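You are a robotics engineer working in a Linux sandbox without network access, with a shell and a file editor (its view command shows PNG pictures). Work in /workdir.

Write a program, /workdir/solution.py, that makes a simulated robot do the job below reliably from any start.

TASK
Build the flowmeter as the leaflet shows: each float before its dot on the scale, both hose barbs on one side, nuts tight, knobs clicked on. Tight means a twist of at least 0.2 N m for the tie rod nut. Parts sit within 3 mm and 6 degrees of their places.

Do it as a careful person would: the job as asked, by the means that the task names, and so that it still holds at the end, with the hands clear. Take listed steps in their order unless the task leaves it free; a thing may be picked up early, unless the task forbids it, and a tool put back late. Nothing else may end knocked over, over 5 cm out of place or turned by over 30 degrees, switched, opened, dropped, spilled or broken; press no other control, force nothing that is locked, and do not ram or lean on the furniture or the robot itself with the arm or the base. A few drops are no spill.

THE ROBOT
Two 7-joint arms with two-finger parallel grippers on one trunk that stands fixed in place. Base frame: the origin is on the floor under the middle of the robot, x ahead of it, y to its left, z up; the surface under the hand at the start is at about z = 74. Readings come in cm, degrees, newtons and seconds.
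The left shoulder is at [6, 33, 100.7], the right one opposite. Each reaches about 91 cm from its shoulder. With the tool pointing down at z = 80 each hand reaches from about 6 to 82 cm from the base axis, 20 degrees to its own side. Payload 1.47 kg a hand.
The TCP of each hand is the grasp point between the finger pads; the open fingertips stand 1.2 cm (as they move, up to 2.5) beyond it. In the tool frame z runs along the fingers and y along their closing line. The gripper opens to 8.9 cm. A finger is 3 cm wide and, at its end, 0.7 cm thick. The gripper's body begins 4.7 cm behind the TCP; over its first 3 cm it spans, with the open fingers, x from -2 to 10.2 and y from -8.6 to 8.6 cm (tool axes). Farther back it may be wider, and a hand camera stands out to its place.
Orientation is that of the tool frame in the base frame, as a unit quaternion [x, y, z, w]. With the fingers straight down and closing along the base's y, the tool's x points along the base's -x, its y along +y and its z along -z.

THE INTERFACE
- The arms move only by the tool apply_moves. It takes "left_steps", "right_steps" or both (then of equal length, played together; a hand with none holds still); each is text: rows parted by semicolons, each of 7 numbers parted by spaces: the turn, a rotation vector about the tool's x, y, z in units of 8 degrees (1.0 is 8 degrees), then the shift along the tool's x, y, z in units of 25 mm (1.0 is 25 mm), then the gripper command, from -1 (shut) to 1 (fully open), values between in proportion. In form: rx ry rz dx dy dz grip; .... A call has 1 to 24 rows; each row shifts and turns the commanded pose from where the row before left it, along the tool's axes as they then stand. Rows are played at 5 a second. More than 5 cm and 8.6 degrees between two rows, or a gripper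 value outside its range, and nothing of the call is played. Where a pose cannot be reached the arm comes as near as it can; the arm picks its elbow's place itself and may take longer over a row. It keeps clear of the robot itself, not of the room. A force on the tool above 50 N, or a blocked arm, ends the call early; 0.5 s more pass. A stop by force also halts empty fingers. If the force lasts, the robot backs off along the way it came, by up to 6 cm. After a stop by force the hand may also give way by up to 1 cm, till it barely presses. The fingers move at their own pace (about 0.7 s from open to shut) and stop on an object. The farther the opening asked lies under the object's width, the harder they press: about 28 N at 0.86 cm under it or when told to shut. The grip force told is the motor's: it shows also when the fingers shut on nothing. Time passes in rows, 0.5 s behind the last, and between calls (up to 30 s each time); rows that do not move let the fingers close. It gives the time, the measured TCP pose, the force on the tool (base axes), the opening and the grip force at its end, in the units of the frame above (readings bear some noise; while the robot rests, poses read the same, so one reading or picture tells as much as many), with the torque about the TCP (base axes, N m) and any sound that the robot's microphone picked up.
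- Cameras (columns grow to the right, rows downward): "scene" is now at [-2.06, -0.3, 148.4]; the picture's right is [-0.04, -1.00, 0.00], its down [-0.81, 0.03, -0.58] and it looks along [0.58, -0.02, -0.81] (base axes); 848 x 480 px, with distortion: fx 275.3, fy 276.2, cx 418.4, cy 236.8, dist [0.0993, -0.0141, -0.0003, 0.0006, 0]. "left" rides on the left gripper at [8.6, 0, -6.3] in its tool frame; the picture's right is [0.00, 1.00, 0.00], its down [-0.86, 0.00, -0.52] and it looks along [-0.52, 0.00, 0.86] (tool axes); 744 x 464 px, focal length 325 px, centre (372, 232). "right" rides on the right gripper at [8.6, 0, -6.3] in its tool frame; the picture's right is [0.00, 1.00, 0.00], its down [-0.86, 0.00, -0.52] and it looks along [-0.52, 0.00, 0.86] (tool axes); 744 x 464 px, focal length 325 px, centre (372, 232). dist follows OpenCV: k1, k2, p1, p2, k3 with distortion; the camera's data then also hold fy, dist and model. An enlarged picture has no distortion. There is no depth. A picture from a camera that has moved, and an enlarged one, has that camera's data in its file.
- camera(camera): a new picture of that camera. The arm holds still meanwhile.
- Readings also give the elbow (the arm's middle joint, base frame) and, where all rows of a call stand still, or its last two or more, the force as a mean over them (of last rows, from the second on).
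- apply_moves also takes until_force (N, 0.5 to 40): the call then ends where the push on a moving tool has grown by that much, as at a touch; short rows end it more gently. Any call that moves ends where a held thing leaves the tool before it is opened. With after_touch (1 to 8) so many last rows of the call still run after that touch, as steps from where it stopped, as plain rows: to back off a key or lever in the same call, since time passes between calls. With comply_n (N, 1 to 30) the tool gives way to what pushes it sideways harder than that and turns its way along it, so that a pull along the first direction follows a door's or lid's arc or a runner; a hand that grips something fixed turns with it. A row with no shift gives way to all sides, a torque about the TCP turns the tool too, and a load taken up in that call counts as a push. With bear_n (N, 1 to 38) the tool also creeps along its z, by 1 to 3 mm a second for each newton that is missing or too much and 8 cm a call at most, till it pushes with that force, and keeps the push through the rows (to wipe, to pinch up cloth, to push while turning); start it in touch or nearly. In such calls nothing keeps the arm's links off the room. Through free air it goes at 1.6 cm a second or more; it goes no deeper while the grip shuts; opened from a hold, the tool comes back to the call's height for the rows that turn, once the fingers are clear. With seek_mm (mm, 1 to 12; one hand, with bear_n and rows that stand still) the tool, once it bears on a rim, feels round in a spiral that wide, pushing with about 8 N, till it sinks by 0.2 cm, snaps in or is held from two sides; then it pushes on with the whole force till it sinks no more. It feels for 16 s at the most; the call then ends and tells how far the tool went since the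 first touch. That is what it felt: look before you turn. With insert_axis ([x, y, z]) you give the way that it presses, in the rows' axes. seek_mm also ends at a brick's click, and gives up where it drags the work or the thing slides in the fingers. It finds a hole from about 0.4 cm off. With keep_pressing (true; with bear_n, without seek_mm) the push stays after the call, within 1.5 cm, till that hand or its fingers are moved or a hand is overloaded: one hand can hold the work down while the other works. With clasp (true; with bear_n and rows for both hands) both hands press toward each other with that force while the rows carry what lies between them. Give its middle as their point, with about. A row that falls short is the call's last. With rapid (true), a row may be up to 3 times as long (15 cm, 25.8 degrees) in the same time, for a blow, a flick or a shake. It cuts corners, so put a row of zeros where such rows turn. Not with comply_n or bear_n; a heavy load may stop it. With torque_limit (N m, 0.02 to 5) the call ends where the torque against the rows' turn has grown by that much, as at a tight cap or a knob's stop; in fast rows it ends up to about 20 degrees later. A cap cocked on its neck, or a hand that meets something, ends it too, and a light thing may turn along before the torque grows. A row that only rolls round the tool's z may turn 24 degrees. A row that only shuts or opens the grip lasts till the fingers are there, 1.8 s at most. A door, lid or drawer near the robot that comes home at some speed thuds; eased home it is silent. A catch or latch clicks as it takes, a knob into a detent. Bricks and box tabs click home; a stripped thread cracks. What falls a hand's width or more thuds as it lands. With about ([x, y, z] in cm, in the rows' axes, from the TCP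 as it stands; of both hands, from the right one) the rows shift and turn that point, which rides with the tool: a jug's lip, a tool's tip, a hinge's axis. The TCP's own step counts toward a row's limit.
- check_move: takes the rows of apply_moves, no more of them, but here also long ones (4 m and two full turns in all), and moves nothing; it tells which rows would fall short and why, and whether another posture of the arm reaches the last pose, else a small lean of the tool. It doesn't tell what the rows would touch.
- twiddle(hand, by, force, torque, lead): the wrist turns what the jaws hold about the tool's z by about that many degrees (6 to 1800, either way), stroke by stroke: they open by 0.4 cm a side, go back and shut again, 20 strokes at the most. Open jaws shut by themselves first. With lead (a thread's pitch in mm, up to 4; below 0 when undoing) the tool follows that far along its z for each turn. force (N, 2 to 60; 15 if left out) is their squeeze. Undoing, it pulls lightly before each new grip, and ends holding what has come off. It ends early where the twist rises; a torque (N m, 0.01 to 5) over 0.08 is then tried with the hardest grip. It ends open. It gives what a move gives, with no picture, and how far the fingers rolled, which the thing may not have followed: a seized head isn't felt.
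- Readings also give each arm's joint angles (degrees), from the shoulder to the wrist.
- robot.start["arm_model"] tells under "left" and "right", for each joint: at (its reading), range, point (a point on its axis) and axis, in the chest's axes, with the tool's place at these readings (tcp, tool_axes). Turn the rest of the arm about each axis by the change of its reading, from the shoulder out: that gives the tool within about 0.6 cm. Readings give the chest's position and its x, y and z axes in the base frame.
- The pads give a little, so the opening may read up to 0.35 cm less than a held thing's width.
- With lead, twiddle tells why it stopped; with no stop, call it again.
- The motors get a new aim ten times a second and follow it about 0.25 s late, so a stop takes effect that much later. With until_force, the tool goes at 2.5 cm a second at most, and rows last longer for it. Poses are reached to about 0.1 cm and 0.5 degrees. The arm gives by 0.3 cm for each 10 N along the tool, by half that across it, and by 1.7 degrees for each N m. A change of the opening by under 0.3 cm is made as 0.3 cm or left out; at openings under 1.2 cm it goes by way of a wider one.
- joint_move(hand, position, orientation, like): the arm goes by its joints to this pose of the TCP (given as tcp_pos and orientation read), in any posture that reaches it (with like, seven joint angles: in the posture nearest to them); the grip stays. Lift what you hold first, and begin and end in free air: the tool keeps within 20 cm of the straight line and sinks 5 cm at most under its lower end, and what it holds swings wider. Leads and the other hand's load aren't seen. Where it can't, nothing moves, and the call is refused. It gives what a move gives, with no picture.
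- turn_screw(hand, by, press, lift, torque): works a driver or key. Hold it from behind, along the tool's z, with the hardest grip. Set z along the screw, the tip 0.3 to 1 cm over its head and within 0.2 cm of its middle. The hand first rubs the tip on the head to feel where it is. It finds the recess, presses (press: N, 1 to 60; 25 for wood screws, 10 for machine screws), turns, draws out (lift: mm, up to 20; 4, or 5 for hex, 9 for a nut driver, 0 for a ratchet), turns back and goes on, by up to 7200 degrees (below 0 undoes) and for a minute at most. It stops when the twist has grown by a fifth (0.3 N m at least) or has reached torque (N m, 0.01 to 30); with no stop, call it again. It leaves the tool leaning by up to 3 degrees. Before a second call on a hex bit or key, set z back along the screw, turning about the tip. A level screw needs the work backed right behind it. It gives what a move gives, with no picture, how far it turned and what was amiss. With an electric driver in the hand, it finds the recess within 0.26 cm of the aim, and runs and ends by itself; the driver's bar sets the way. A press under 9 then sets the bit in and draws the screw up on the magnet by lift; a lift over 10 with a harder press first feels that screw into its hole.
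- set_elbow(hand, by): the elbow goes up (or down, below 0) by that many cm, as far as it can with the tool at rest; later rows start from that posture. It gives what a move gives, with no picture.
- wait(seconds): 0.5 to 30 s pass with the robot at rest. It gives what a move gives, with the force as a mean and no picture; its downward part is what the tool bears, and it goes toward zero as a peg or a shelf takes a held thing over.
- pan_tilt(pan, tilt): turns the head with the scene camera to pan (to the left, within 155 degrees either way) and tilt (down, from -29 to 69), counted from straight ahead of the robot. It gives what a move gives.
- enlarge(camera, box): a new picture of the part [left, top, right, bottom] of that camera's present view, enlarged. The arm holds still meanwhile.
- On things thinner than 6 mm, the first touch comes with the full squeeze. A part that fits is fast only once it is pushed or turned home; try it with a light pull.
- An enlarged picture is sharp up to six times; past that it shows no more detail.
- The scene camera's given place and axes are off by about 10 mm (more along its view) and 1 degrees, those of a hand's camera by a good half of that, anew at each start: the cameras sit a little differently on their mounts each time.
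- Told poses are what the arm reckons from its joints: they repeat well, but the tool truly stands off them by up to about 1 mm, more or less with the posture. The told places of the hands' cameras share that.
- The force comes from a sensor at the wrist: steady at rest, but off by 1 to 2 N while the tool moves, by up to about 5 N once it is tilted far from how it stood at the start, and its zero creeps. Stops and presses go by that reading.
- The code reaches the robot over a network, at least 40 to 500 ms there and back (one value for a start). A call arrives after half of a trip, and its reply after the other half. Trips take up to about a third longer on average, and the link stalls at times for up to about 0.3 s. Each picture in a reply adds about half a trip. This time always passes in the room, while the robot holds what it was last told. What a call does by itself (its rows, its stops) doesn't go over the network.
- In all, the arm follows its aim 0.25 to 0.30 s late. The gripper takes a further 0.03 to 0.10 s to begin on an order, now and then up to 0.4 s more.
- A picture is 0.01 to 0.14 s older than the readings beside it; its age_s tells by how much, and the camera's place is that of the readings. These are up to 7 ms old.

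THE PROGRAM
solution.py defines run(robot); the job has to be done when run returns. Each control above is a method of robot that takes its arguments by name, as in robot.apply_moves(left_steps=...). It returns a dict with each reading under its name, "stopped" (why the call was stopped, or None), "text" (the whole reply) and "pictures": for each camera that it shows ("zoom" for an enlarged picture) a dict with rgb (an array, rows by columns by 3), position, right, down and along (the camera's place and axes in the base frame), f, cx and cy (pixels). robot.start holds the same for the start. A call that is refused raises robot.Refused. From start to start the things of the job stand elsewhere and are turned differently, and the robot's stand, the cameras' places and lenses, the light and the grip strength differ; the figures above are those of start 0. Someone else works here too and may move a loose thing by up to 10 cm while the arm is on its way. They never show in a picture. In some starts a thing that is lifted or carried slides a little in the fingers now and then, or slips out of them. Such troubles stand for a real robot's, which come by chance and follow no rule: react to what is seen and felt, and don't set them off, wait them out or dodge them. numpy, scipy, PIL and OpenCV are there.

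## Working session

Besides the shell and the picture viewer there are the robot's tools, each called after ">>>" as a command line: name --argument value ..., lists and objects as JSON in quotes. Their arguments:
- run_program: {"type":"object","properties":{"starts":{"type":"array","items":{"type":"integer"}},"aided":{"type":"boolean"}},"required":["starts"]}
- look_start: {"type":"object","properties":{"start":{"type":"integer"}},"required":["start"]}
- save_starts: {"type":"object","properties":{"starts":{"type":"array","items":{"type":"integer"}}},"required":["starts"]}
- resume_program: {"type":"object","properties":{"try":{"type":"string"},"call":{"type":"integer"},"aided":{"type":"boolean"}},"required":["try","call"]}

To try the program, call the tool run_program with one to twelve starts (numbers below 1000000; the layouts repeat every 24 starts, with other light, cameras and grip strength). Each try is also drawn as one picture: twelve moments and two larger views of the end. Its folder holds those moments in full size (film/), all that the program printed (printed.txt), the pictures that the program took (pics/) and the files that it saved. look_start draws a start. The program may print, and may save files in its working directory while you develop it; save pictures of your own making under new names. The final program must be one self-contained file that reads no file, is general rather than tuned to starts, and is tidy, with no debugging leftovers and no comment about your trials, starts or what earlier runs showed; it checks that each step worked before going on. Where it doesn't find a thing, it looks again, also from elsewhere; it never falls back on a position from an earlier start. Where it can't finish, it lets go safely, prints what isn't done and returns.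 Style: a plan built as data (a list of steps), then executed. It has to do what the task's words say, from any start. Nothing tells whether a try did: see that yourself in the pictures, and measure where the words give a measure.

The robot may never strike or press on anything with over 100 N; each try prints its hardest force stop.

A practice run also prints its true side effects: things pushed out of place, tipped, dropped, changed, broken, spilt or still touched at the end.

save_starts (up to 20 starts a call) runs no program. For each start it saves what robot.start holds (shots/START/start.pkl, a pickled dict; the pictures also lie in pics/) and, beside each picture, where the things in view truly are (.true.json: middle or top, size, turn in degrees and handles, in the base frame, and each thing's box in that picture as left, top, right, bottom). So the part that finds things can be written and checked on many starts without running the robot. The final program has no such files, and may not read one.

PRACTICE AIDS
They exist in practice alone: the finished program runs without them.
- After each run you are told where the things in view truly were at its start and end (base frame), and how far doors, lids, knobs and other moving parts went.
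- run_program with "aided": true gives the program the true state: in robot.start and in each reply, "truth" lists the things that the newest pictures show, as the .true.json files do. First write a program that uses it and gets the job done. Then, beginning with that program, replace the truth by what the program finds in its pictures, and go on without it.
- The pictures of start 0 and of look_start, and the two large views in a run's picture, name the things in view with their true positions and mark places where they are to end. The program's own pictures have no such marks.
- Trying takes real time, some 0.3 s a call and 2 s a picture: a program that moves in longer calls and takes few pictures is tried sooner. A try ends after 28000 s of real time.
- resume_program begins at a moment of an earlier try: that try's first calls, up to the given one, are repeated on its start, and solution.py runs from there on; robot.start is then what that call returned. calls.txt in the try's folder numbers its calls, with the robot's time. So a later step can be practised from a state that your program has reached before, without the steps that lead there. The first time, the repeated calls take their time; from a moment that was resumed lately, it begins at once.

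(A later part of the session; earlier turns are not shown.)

View /workdir/tmp/t22.png

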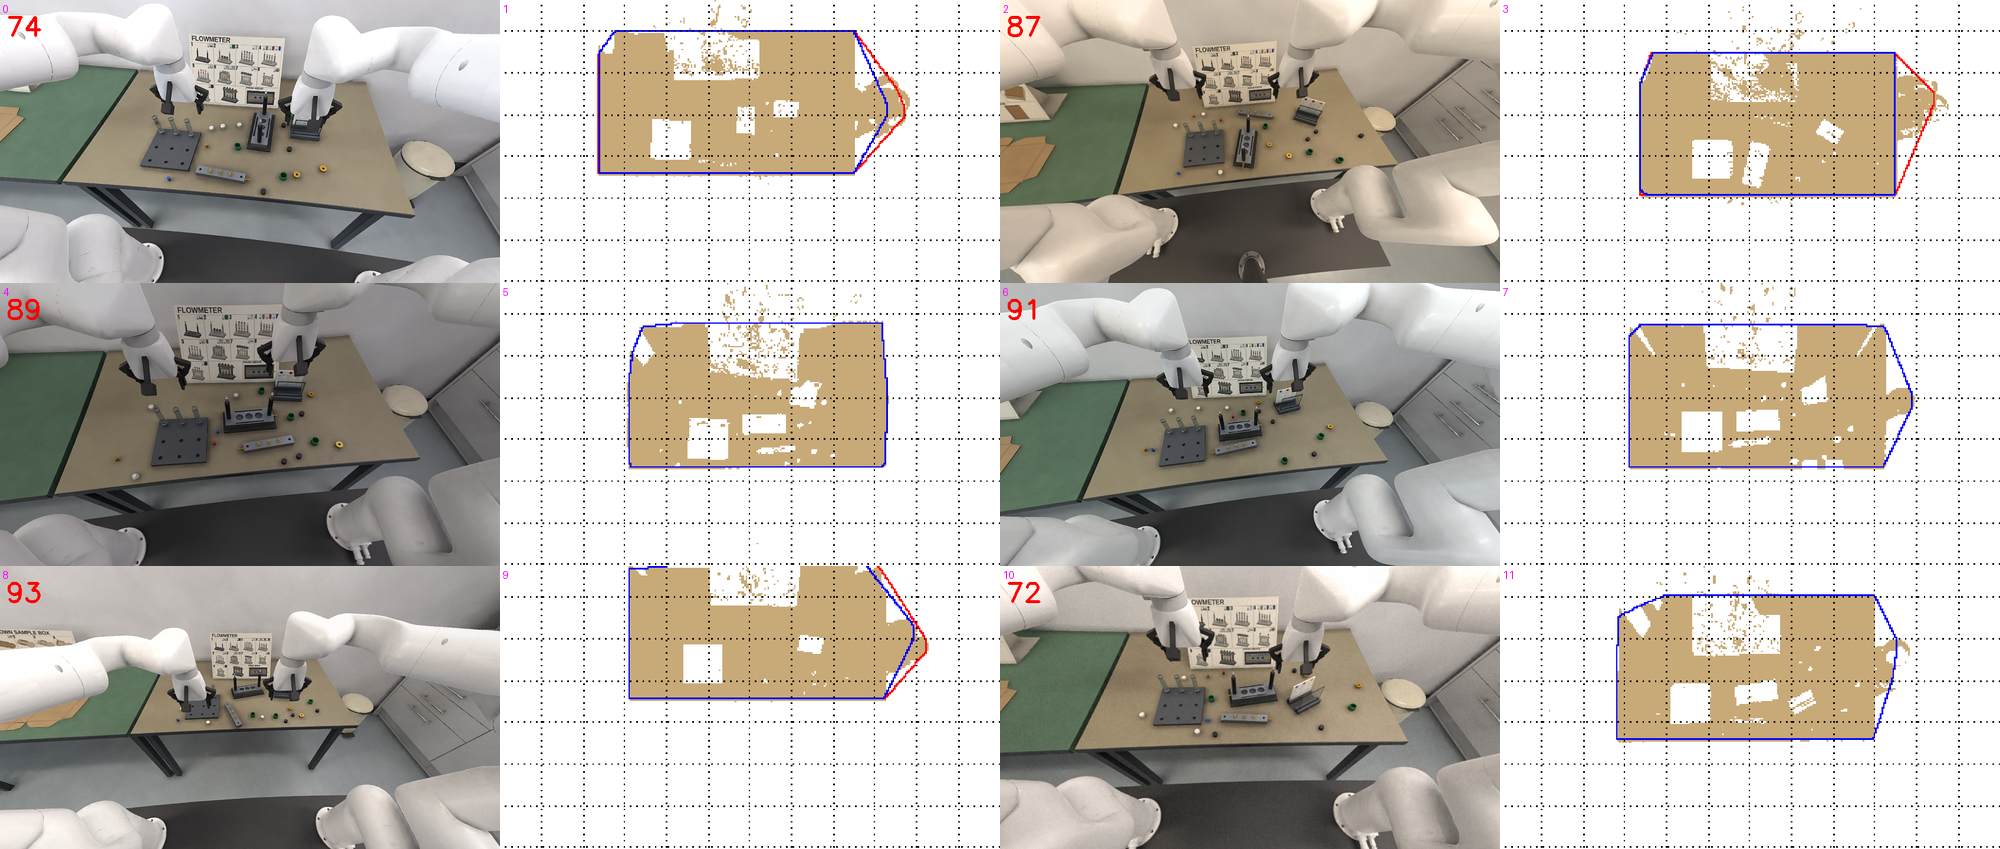

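```bash
cd /workdir; ls src; wc -l src/*; cat src/04_finding.py
```

```text
01_geometry.py
02_parts.py
03_fitting.py
04_finding.py
05_kinematics.py
06_planning.py
07_arm.py
08_cell.py
09_skills.py
10_plan.py
   272 src/01_geometry.py
   179 src/02_parts.py
   299 src/03_fitting.py
   534 src/04_finding.py
    69 src/05_kinematics.py
   654 src/06_planning.py
   169 src/07_arm.py
   227 src/08_cell.py
   501 src/09_skills.py
    65 src/10_plan.py
  2969 total


# ---------------------------------------------------------------- finding things

CELL = 0.75
GROUND_SHAPE = (220, 320)
GROUND = grid(CELL * np.arange(GROUND_SHAPE[0]) - 35, CELL * np.arange(GROUND_SHAPE[1]) - 120, [TABLE])
FLAT_DOUBT = np.array([1.0, 1.0, 0, 0, 0, 3.0])


def placed(things):
    return [(thing.kind.shape, thing.pose) for thing in things]


class Relief:
    """A map of the height of the highest of some points within a margin."""
    STEP = CELL / 3

    def __init__(self, cloud, margin):
        self.heights = np.full(3 * np.array(GROUND_SHAPE), TABLE, np.float32)
        np.maximum.at(self.heights, self.cells(cloud), cloud[:, 2])
        self.heights = cv2.dilate(self.heights, disc(2 * margin / self.STEP))

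    def cells(self, points):
        return tuple(np.clip((points[..., k] - GROUND[0, k]) / self.STEP + 0.5, 0, size - 1).astype(int)
                     for k, size in enumerate(self.heights.shape))

    def at(self, points):
        return self.heights[self.cells(points)]

    def lift(self, poses, points):
        """How far each pose must rise to bring all of the points that ride with it above the map."""
        points = carry(poses, points)
        return (self.at(points) - points[..., 2]).max(1)


def likely_poses(views, kind, cells, count):
    """Poses on the given cells of the ground at which the colours best suit a large thing."""
    headings = np.arange(0, 360 / len(kind.headings), 6)
    scores = np.ones((len(headings), len(cells)))
    for points, colours in kind.patches:
        heights, layer = np.unique(points[:, 2], return_inverse=True)
        seen = np.array([[view.lookup(view.colours, GROUND + height * Z) for height in heights] for view in views])
        shares = ((((seen & colours) > 0).sum(0) + 0.12) / ((seen > 0).sum(0) + 0.3)).astype(np.float32)
        for score, heading in zip(scores, headings):
            steps = np.round(carry(turn(Z, heading), points) / CELL).astype(int)
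            offsets = layer * len(GROUND) + steps[:, 0] * GROUND_SHAPE[1] + steps[:, 1]
            score *= np.take(shares, cells + offsets[:, None], mode="clip").mean(0)
    poses = []
    for _ in range(count):
        way, cell = np.unravel_index(np.argmax(scores), scores.shape)
        poses.append(flat(*GROUND[cells[cell]], headings[way]))
        near = np.linalg.norm(GROUND[cells] - GROUND[cells[cell]], axis=1) < 2.5
        scores[np.ix_(np.abs(wrap(headings - headings[way])) < 20, near)] = 0
    return poses


def showing(views, kind, pose):
    """In how many of the views, in shares, a thing shows the colour that tells which way round it stands."""
    points, colours = kind.tell
    return sum(((view.lookup(view.picture.colours, carry(pose, points)) & colours) > 0).mean() for view in views)


def without_glare(colours):
    """The colours, with the white patches that shine on brass counted as gold."""
    count, labels = cv2.connectedComponents((colours == WHITE).astype(np.uint8))
    grown = cv2.dilate(labels.astype(np.float32), np.ones((9, 9))).astype(int)
    ring = (grown > 0) & (labels == 0)
    gold = (colours == GOLD) * (1 + 5 * binary_fill_holes(labels))
    golden = np.bincount(grown[ring], gold[ring], count) / (np.bincount(grown[ring], minlength=count) + 1)
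    return np.where(golden[labels] > 0.3, GOLD, colours).astype(np.uint8)


def blobs(view):
    """The small round parts that stand out from the table, each as (thing standing upright, pixels of its hull)."""
    found, colours = [], without_glare(view.colours)
    grain = int(max(1, 0.12 * view.scale(view.at_height(view.size / 2, TABLE))))
    for colour in (GREEN, BLUE, RED, GOLD, NEUTRAL):
        mask = cv2.morphologyEx(((colours & colour) > 0).astype(np.uint8), cv2.MORPH_OPEN, disc(2), iterations=grain)
        for contour in cv2.findContours(mask, cv2.RETR_EXTERNAL, cv2.CHAIN_APPROX_SIMPLE)[0]:
            hull = cv2.convexHull(contour)
            moments = cv2.moments(hull)
            if moments["m00"] < 10:
                continue
            pixel = np.array([moments["m10"], moments["m01"]]) / moments["m00"]
            brightness = view.picture.tint[cv2.fillConvexPoly(np.zeros_like(mask), hull, 1) > 0, 2].mean()
            hue = colour if colour != NEUTRAL else WHITE if brightness > view.picture.table[2] - 0.25 else DARK
            things = [Thing(kind, frame(view.at_height(pixel, TABLE + kind.shape.middle[2]) - kind.shape.middle))
                      for kind in SMALL if kind.colour == hue]
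            area = moments["m00"] + cv2.arcLength(hull, True) / 2
            misfits = [np.log(area / cv2.contourArea(cv2.convexHull(view.project(
                carry(thing.pose, thing.kind.shape.hulls[0])).astype(np.float32)))) for thing in things]
            best = int(np.argmin(np.abs(misfits)))
            thing, scale = things[best], view.scale(things[best].middle)
            if not -0.9 < misfits[best] < 0.9 or scale < 3.5:
                continue
            rim = np.vstack([segment(a, b, 2)[0] for a, b in zip(hull[:, 0], np.roll(hull[:, 0], 1, 0))])
            ring = view.at_height(rim + unit(rim - pixel) * (2 + 0.6 * scale), TABLE)
            sharp = view.nearest_edges(rim, unit(rim - pixel), 3)[1].mean()
            if (view.lookup(view.colours, ring) == TAN).mean() > 0.55 and sharp > 0.35:
                found.append((thing, hull))
                blank = pixel + (hull[:, 0] - pixel) * 1.2 + unit(hull[:, 0] - pixel) * 2
                cv2.fillConvexPoly(colours, np.round(blank).astype(np.int32), 0)
    return found


def resting(kind, stance, x, y, heading=0.0):
    """The pose of a round part that stands (0), lies (90) or stands on its head (180) with its middle over x, y."""
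    height = kind.shape.high[0] if stance == 90 else kind.shape.middle[2]
    return flat(x, y, TABLE + height, heading) @ turn(Y, stance) @ frame(-kind.shape.middle)


def stance_of(pose):
    return 90 * round(angle_between(pose[:3, 2], Z) / 90)


def examine(view, thing, hull):
    """Which part a blob in a close view is, and how it rests. Gives the kind and the fit, or two Nones."""
    blob = cv2.fillConvexPoly(np.zeros(view.size[::-1], np.uint8), hull, 1) > 0
    pixel, results = view.project(thing.middle), []

    def overlap(kind, pose):
        covered = view.silhouette([(kind.shape, pose)])
        return (covered & blob).sum() / (covered | blob).sum()

    for kind in (kind for kind in SMALL if kind.colour == thing.kind.colour):
        for stance, odds in ((0, 0.03), (180, 0.0), (90, -0.03)):
            spot = view.at_height(pixel, carry(resting(kind, stance, 0, 0), kind.shape.middle)[2])[:2]
            guesses = [resting(kind, stance, *spot, heading) for heading in range(0, 360 if stance == 90 else 1, 20)]
            guess = max(guesses, key=lambda pose: overlap(kind, pose))
            if overlap(kind, guess) < 0.35:
                continue
            pivot = frame(carry(guess, kind.shape.middle))
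            for flip in (0, 180) if stance == 90 else (0,):
                start = pivot @ turn(Z, flip) @ inverse(pivot) @ guess
                found = fit([view], kind.shape, start, (0.6, 0.6, 0, 0, 0, 16 * (stance == 90)),
                            (0, 0, 0.08, 0, 0, 0), pivot, tries=2)
                results.append((found.merit + 0.4 * overlap(kind, found.pose) + odds, kind, found))
    return max(results, key=lambda result: result[0], default=(0, None, None))[1:]


def tinted(view, colour, scale, decoys):
    """The pixels of that colour that no decoy covers. Dark ones are those that are darker than their surroundings."""
    picture = view.picture
    mask = without_glare(picture.classify(1.4 if colour == BLUE else 1.0)) == colour
    if colour == DARK:
        hollow = cv2.morphologyEx(picture.tint[..., 2].copy(), cv2.MORPH_BLACKHAT, np.ones((int(3.2 * scale),) * 2))
        mask = (picture.colours & NEUTRAL > 0) & (hollow > 0.4)
    mask = (mask & ~view.silhouette(view.screens + decoys, round(0.25 * scale))).astype(np.uint8)
    return cv2.morphologyEx(mask, cv2.MORPH_OPEN, disc(1.3 * scale)) if colour == DARK else mask


def crossing(views, colour, decoys, points):
    """The one of the points at which all the views show that colour, or None."""
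    sure = np.ones(len(points))
    for view in views:
        scale = np.median(view.scale(points))
        sure *= view.lookup(cv2.GaussianBlur(tinted(view, colour, scale, decoys).astype(np.float32), (0, 0),
                                             0.7 * scale), points)
    log("crossing", sure.max() ** (1 / len(views)), points[np.argmax(sure)])  # DEV
    return points[np.argmax(sure)] if sure.max() > 0.04 ** len(views) else None


def tumbles(step):
    """Turns that point the z axis every way, about that many degrees apart."""
    return np.array([turn(Z, heading) @ turn(Y, tilt) for tilt in spaced(0, 180, step)
                     for heading in spaced(0, 360, step / (np.sin(np.radians(tilt)) + 1e-3))[1:]])


def fit_fallen(views, kind, point):
    """The pose of a round part that has its beacon near the point and may lie any way."""
    shape, step = kind.shape, 23 if kind.colour else 5

    def foot(poses):
        return carry(poses, shape.cloud)[..., 2].min(-1) - TABLE

    def anyhow(guess):
        found = fit(views, shape, guess, (0.25, 0.25, 0.25, 0.6 * step, 0.6 * step, 0), tries=1)
        return replace(found, support=found.support - max(0, -foot(found.pose) - 0.1))

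    def on_table(guess):
        stance, middle = stance_of(guess), carry(guess, shape.middle)
        guess = resting(kind, stance, *middle[:2], heading_of(guess[:3, 2]))
        found = fit(views, shape, guess, (0.6, 0.6, 0, 0, 0, 10 * (stance == 90)), (0, 0, 0.08, 0, 0, 0),
                    frame(carry(guess, shape.middle)), tries=2)
        return replace(found, support=found.support + 0.05)

    poses = frame(point) @ tumbles(step) @ shift(z=-kind.beacon[1])
    if kind.tell:
        poses = poses[foot(poses) > min(-1.2, foot(poses).max() - 0.1)]
        band = np.array([[showing(views, kind, pose @ shift(z=z)) for z in (-1.3, 0, 1.3)] for pose in poses])
        poses = poses[np.argsort(band @ (0.5, -1, 0.5))[:120]]
    motions = nudges(grid(*[spaced(-0.6, 0.6, 0.3)] * 3, [0], [0], [0]))
    scores = np.array([sum(edge_scores(view, shape, pose, motions, round(0.15 * view.scale(point))) for view in views)
                       for pose in poses])
    guesses = [poses[index] @ motions[np.argmax(scores[index])] for index in np.argsort(-scores.max(1))[:7]]
    fits = sorted(map(anyhow, guesses), key=lambda found: -found.support)[:2]
    fits += [anyhow(found.pose @ shift(z=shape.high[2]) @ turn(X, 180)) for found in fits]
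    fits += [on_table(found.pose) for found in fits if foot(found.pose) < 0.7]
    log("fallen", kind.name, *[(round(f.support, 2), round(angle_between(f.pose[:3, 2], Z))) for f in fits])  # DEV
    best = max(fits, key=lambda found: found.merit)
    axis, tilt = best.pose[:3, 2], angle_between(best.pose[:3, 2], Z)
    tilt = 180 * round(tilt / 180) if abs(tilt - 90) > 90 - 0.3 * step else tilt
    middle = flat(*carry(best.pose, shape.middle), heading_of(axis))
    return replace(best, pose=middle @ turn(Y, tilt) @ frame(-shape.middle))


def straight_edges(view, near):
    """The straight edges that a view shows around a point, each as the rays to its two ends."""
    ends = view.picture.lines
    middles = view.at_height(ends.mean(1), TABLE + 4)
    keep = ((np.linalg.norm(ends[:, 0] - ends[:, 1], axis=1) > 2.2 * view.scale(middles))
            & (np.linalg.norm((middles - near)[:, :2], axis=1) < 25) & (view.lookup(view.colours, middles) > 0))
    return view.at_height(ends[keep], TABLE) - view.eye


def edges_in_space(views, near):
    """The straight edges that two of the views agree on, each as its two ends."""
    def meeting(eye, rays, other_eye, normals):
        return eye + rays * ((normals @ (other_eye - eye))[:, None] / np.einsum("nij,nj->ni", rays, normals))[..., None]

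    found = []
    for (eye, rays), (other_eye, others) in combinations([(view.eye, straight_edges(view, near)) for view in views], 2):
        normals, other_normals = (unit(np.cross(pairs[:, 0], pairs[:, 1])) for pairs in (rays, others))
        a, b = np.nonzero(np.abs(normals @ other_normals.T) < 0.99)
        ends = np.stack([meeting(eye, rays[a], other_eye, other_normals[b]),
                         meeting(other_eye, others[b], eye, normals[a])], axis=1)
        way = unit(ends[:, 0, 1] - ends[:, 0, 0])
        marks = np.sort(np.einsum("nkij,nj->nki", ends - ends[:, :1, :1], way), axis=2)
        shared = np.column_stack([marks[..., 0].max(1), marks[..., 1].min(1)])
        keep = (shared[:, 1] - shared[:, 0] > 2.2) & (np.abs(ends[..., 2] - TABLE - 9).max((1, 2)) < 9.6)
        found.append((ends[:, 0, :1] + shared[..., None] * way[:, None])[keep])
    return np.concatenate(found)


def line_scores(views, ends):
    """How well the views show each of these straight edges."""
    points, scores = ends[..., :1, :] + spaced(0.05, 0.95, 0.13)[:, None] * np.diff(ends, axis=-2), []
    for view in views:
        pixels = view.project(points)
        way = np.round(heading_of(pixels[..., -1:, :] - pixels[..., :1, :]) / 22.5 + 4).astype(int) % 8
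        pixels = np.round(pixels).astype(int)
        inside = view.inside(pixels)
        strength = view.picture.edge_maps(2)[way, pixels[..., 1] * inside, pixels[..., 0] * inside]
        scores.append((strength * inside).mean(-1, dtype=float))
    return np.mean(scores, axis=0)


def clearest_edges(views, near, known):
    """The longest and clearest of the straight edges around a point that are not part of a known shape."""
    edges = edges_in_space(views, near)
    edges = edges[known.distance(edges).max(1) > 0.6]
    lengths = np.linalg.norm(edges[:, 0] - edges[:, 1], axis=1)
    return edges[np.argsort(-line_scores(views, edges) ** 3 * lengths)[:70]]


def landings(last):
    """Where the middle part of a plate's bottom edge may land if it falls from a pose."""
    edge = carry(last, grid((-3, 3), [0], [0])) * (1, 1, 0)
    across = unit(np.cross(edge[1] - edge[0], Z))
    return edge + (grid(spaced(-4, 4, 0.4), TABLE + np.array([0, 0.6, 1.15, DECK - 0.7, DECK])) @ [across, Z])[:, None]


def tumbled_poses(views, kind, edges, near, known):
    """Poses that lay an edge of a plate or block along one of the edges, the likeliest first."""
    box, scored = kind.shape.solids[0], []
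    corners = grid(*zip(box.low, box.high))
    outline = np.array([corners[[a, a | bit]] for a in range(8) for bit in (1, 2, 4) if not a & bit])
    outline = outline[np.linalg.norm(outline[:, 0] - outline[:, 1], axis=1) > 1].reshape(-1, 3)
    for start, end in edges:
        spare = abs(box.high[0] - np.linalg.norm(end - start) / 2) + 0.3
        along = flat(*(start + end) / 2, heading_of(end - start)) @ turn(Y, angle_between(end - start, Z) - 90)
        poses = along @ nudges(grid(spaced(-spare, spare, 0.4), [0], [0], range(-180, 180, 4), [0], [0]))
        poses = np.concatenate([poses @ turn(Z, flip) @ frame(-box.low * (0, 1, 1)) for flip in (0, 180)])
        poses = poses[carry(poses, corners)[..., 2].min(1) > TABLE - 0.7]
        if len(poses):
            scores = line_scores(views, carry(poses, outline).reshape(len(poses), -1, 2, 3)).mean(1)
            scores -= 0.005 * np.linalg.norm((carry(poses, [kind.shape.middle])[:, 0] - near)[:, :2], axis=1)
            scored.append((scores.max(), poses[np.argmax(scores)]))
    middles = [np.zeros(3)]
    for _, pose in sorted(scored, key=lambda entry: -entry[0]):
        cloud = carry(pose, kind.shape.cloud)
        gap = min(known.distance(cloud).min(), cloud[:, 2].min() - TABLE)
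        if abs(gap) < 1 and np.linalg.norm(middles - cloud.mean(0), axis=1).min() > 0.8:
            middles.append(cloud.mean(0))
            yield pose


def variants(kind, pose):
    """The poses that put the box of a plate or block in much the same place. The block is tried level, too."""
    box = kind.shape.solids[0]
    middle, size = (box.low + box.high) / 2, box.high - box.low
    roll = (np.degrees(np.arctan2(*pose[2, 1:3])) + 45) % 90 - 45
    return [pose @ frame(middle) @ turn(X, angle) @ frame(rotation=rotation) @ frame(-middle)
            for angle in ((0, -roll) if kind is BLOCK and abs(roll) > 4 else (0,))
            for rotation in Rotation.create_group("O").as_matrix() if np.abs(np.abs(rotation) @ size - size).max() < 1]


def fit_tumbled(views, kind, last, bench):
    """The pose of a plate or block that may lie any way near its last pose, among other things. None if none shows.

    Of poses that look alike, the one counts that the thing has come to by the shortest way.
    """
    def refined(guess, tries=1):
        return covering(fit(clear, kind.shape if kind is BLOCK else SLAB, guess, (0.3, 0.3, 0.3, 3, 2, 2), tries=tries))

    def covering(found):
        return replace(found, support=found.support * min(1, 1.25 * cover(found.pose)))

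    def cover(pose):
        """How much of the table behind a plate in that pose is hidden by something unknown."""
        if kind is BLOCK:
            return 1
        points, covered = carry(pose, kind.shape.cloud), [np.full(len(kind.shape.cloud) // 3, 0.65)]
        for view in clear:
            behind = view.at_height(view.project(points), TABLE)
            bare = (view.lookup(view.colours, behind) > 0) & (bench.inland(behind) > 0)
            covered.append(view.lookup(view.picture.chill, behind[bare]) > 0.02)
        taken = any(np.linalg.norm(thing.middle - points.mean(0)) < 1.2 for thing in others if thing.kind in PLATES)
        return np.concatenate(covered).mean() * (not taken)

    def likelihood(found):
        facing = [view for view in views if kind.tell and carry(inverse(found.pose), view.eye)[1] < -3 or kind is BLOCK]
        shown = showing(facing, kind, found.pose) - 0.2 * len(facing) if facing else 0
        swung = angle_between(found.pose[:3, 0], last[:3, 0])
        return found.merit + 0.2 * shown - 0.002 * swung - np.dot(apart(last, found.pose), (0.002, 0.0005))

    near, fits = carry(last, kind.shape.middle), []
    others = bench.near(np.append(near[:2], TABLE))
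    known = joined(placed(others))
    clear, wide = ([view.behind(placed(things)) for view in views] for things in (others, bench.loose(LEAFLET)))
    sets = [clearest_edges(some, near, known) for some in (clear, wide)] + [landings(last)] * (kind in PLATES)
    for edges in sets:
        guesses = (pose for pose in tumbled_poses(views, kind, edges, near, known) if cover(pose) > 0.55)
        fits += [refined(guess, 2) for guess in islice(guesses, 5 if kind is BLOCK else 3)]
    if not fits:
        return None
    log("tumbled", *[(round(float(f.support), 2), f.tested, round(float(cover(f.pose)), 2), carry(f.pose, kind.shape.middle)) for f in fits])  # DEV
    best = max(fits, key=lambda found: found.merit)
    for _ in range(2):
        best = max(map(refined, variants(kind, refined(best.pose, 4).pose)), key=likelihood)
    best = prefer(best, refined(best.pose, 4), 0)
    part = Thing(kind, best.pose)
    if kind in PLATES and slant(part) > 70 and part.middle[2] < TABLE + 1.3:
        lying = fit(clear, SLAB, laid(part, spot_of(part)), (0.6, 0.6, 0, 0, 0, 4), pivot=spot_of(part))
        return prefer(covering(lying), best, 0.05)
    return best


class Bench:
    """What is known of the table and of the things on it."""

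    def __init__(self):
        self.things = []
        self.bare = np.zeros(len(GROUND), bool)
        self.rim = np.array([[0, 0, 1e3]])
        self.dots = {}  # for each column, the float that the scale's dot asks for
        self.last = {}  # for each kind, the pose in which one was last lost sight of

    def one(self, kind):
        return next((thing for thing in self.things if thing.kind is kind), None)

    def loose(self, kind):
        return [thing for thing in self.things if thing.kind is kind and not thing.seat
                and not any(other.lost for other in (thing, thing.on) if other)]

    def count(self, kind):
        return len(self.loose(kind)) + sum(thing.kind is kind for thing in self.things if thing.seat)

    def occupant(self, seat):
        return next((thing for thing in self.things if thing.seat and thing.seat.place == seat.place), None)

    def forget(self, *things):
        self.last.update({thing.kind: thing.pose for thing in things})
        self.things = [thing for thing in self.things if thing not in things]

    def riders(self, thing):
        return [other for other in self.things if other.on is thing]

    def near(self, point):
        return [thing for thing in self.things if np.linalg.norm(thing.middle - point) < 25 + thing.kind.shape.radius]

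    def small_at(self, point):
        return [thing for thing in self.things if thing.kind.colour and not thing.on
                and np.linalg.norm(thing.middle - point) < 1.6]

    def whole(self, thing):
        """The shape of a thing together with all that stands on it."""
        return joined([(shape, inverse(thing.pose) @ pose) for shape, pose in placed([thing, *self.riders(thing)])])

    def move(self, thing, pose):
        for rider in self.riders(thing):
            rider.pose = pose @ inverse(thing.pose) @ rider.pose
        thing.pose, thing.lost = pose, False

    def inland(self, points):
        """How far inside the table's rim each point lies."""
        return -(points[..., :2] @ self.rim[:, :2].T + self.rim[:, 2]).max(-1)

    def edge_at(self, point):
        """The nearest place on the rim, as a level pose whose x points outward."""
        side = self.rim[np.argmax(self.rim @ (*point[:2], 1))]
        return flat(*point[:2], TABLE, heading_of(side)) @ shift(self.inland(point))

    def note_rim(self, view, edge):
        """Corrects the rim from a close view of a place on it. Tells how much farther out it is."""
        across = spaced(-4, 4, 0.1)
        seen = view.lookup(view.colours, carry(edge, grid(across, spaced(-9, 9, 1), [0]))).reshape(len(across), -1)
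        usable = (seen > 0).all(0) & (seen[:10] == TAN).all(0) & (seen[-10:] != TAN).all(0)
        if usable.sum() < 4:
            self.update([view])
            raise Setback("the table's edge is not where it seemed")
        beyond = np.median(across[(seen[:, usable] == TAN).sum(0)])
        self.rim[self.rim[:, :2] @ edge[:2, 0] > 0.95, 2] -= beyond
        return beyond

    def cloud(self, without=()):
        return np.vstack([np.zeros((0, 3))] + [carry(thing.pose, thing.kind.shape.cloud)
                                               for thing in self.things if thing not in without])

    def update(self, views):
        """Takes in wide views of the table as it is now."""
        for view in views:
            self.bare |= (view.lookup(view.colours, GROUND) == TAN) & (view.scale(GROUND) > 3.5)
        solid = cv2.morphologyEx(self.bare.reshape(GROUND_SHAPE).astype(np.uint8), cv2.MORPH_OPEN, np.ones((5, 5)))
        _, labels, stats, _ = cv2.connectedComponentsWithStats(solid)
        if len(stats) < 2:
            return
        self.rim = ConvexHull(GROUND[labels.ravel() == 1 + np.argmax(stats[1:, cv2.CC_STAT_AREA]), :2]).equations
        for kind in LARGE:
            self.locate(kind, views)
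        for view in views:
            self.note_small(view)
        if self.loose(SCALE) and not self.dots:
            self.read_scale(self.one(SCALE), views)

    def read_scale(self, scale, views):
        seen = np.array([view.lookup(view.picture.colours, carry(scale.pose, DOTS + offset))
                         for view in views for offset in grid((-0.3, 0, 0.3), [0], (-0.3, 0, 0.3))])
        votes = np.array([(seen == kind.colour).sum(0) for kind in FLOATS])
        if votes.max(0).min() >= 4 and len(set(votes.argmax(0))) == len(FLOATS):
            self.dots = {x: FLOATS[index] for x, index in zip(COLUMNS, votes.argmax(0))}

    def locate(self, kind, views):
        """Confirms a large thing where it was, or else searches for it."""
        known = self.one(kind)
        if known and known.seat:
            return
        others = [thing for thing in self.things if not thing.kind.colour and not thing.lost
                  and known not in (thing, thing.on or thing)]
        views = [view.behind(placed(others)) for view in views]
        full = [(kind.shape, np.eye(4))] + [(held.shape, pose) for held, pose in kind.holds]
        shape = self.whole(known) if known else joined(full)
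        if known and not known.lost:
            found = fit(views, shape, known.pose, FLAT_DOUBT / 2, tries=1)
            if found.support > 0.5 and found.tested > 150:
                self.move(known, found.pose)
            if found.support > 0.4 or found.tested < 150:
                return
            known.lost = True
        fits = []
        for guess in likely_poses(views, kind, np.flatnonzero(self.inland(GROUND) > -3), 3):
            rough = fit(views, shape, guess, 1.5 * FLAT_DOUBT, tries=2)
            fits += [fit(views, shape, rough.pose @ turn(Z, heading), FLAT_DOUBT / 2, tries=1)
                     for heading in kind.headings[1:] if not kind.tell] + [rough]
            if max(found.support for found in fits) > 0.7:
                break
        found = max(fits, key=lambda found: found.support * min(1, found.tested / 150))
        lead = showing(views, kind, found.pose) - showing(views, kind, found.pose @ turn(Z, 180)) if kind.tell else 1
        log("locate", kind.name, *fits, round(lead, 2))  # DEV
        if found.support < 0.5 or found.tested < 150 or abs(lead) < 0.45:
            return
        pose = found.pose @ turn(Z, 180 * (lead < 0))
        if known:
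            self.move(known, pose)
        else:
            thing = Thing(kind, pose)
            self.things += [thing] + [Thing(held, pose @ place, thing) for held, place in kind.holds]

    def decoys(self, kind):
        """What is known and might be taken for a fallen part of that kind, as (shape, pose) pairs."""
        pairs = []
        for thing in self.things:
            solids = thing.kind.shape.solids
            if thing.kind in (BASE, RACK, STAND, BLOCK):
                solids = [solid for solid in solids if not isinstance(solid, Box)]
            doubtful = thing.kind.colour and not thing.seat and self.count(thing.kind) > STOCK[thing.kind]
            if solids and (thing.kind is kind or not doubtful):
                pairs.append((Shape(solids), thing.pose))
        return pairs

    def suspects(self, view, kind):
        """The points at which a wide view shows patches that may be fallen parts of that kind."""
        scale = view.scale(view.at_height(view.size / 2, TABLE))
        mask = cv2.morphologyEx(tinted(view, kind.beacon[0], scale, self.decoys(kind)), cv2.MORPH_CLOSE, disc(scale / 2))
        _, _, stats, pixels = cv2.connectedComponentsWithStats(mask)
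        relief, found = Relief(self.cloud(), 0.5), []
        for area, pixel in zip(stats[1:, cv2.CC_STAT_AREA], pixels[1:]):
            ray = np.array([view.at_height(pixel, height) for height in spaced(TABLE + 19, TABLE, 0.25)])
            point = ray[np.argmax(ray[:, 2] < relief.at(ray) + 1)]
            area /= view.scale(point) ** 2
            if (0.6 if kind.colour else 0.12) < area < 14 and self.inland(point) > 0:
                found.append(point)
        return found

    def add_fallen(self, kind, pose):
        """Notes a fallen part in place of whatever it has been taken for."""
        part = Thing(kind, pose, fallen=True)
        self.things = [thing for thing in self.things if thing.seat or not thing.kind.colour
                       or kind.shape.distance(carry(inverse(pose), thing.middle)) > 0.4]
        cloud = carry(pose, kind.shape.cloud)
        part.on = next((thing for thing in self.things if thing.kind in LARGE[1:] and not thing.on
                        and thing.kind.shape.distance(carry(inverse(thing.pose), cloud)).min() < 1), None)
        self.things.append(part)
        return part

    def note_small(self, view):
        """Forgets the small parts whose places the view shows bare, and notes those that it shows. Gives its blobs."""
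        view = view.behind(placed(thing for thing in self.things if not thing.kind.colour and not thing.lost))
        found = [(thing, hull) for thing, hull in blobs(view) if self.inland(thing.middle) > 0.5]
        for thing in [thing for thing in self.things if thing.kind.colour and not thing.on]:
            core = thing.middle + grid((-0.3, 0, 0.3), (-0.3, 0, 0.3), [0])
            if (view.lookup(view.colours, core) == TAN).all() and view.scale(thing.middle) > 3.5:
                self.forget(thing)
        noted = []
        for thing, hull in found:
            same = self.small_at(thing.middle)
            if not (same and same[0].kind.colour == thing.kind.colour
                    and (same[0].lost or np.linalg.norm(same[0].middle - thing.middle) < 0.6)):
                self.forget(*same)
                self.things.append(thing)
                same = [thing]
            noted.append((same[0], hull))
        return noted
```

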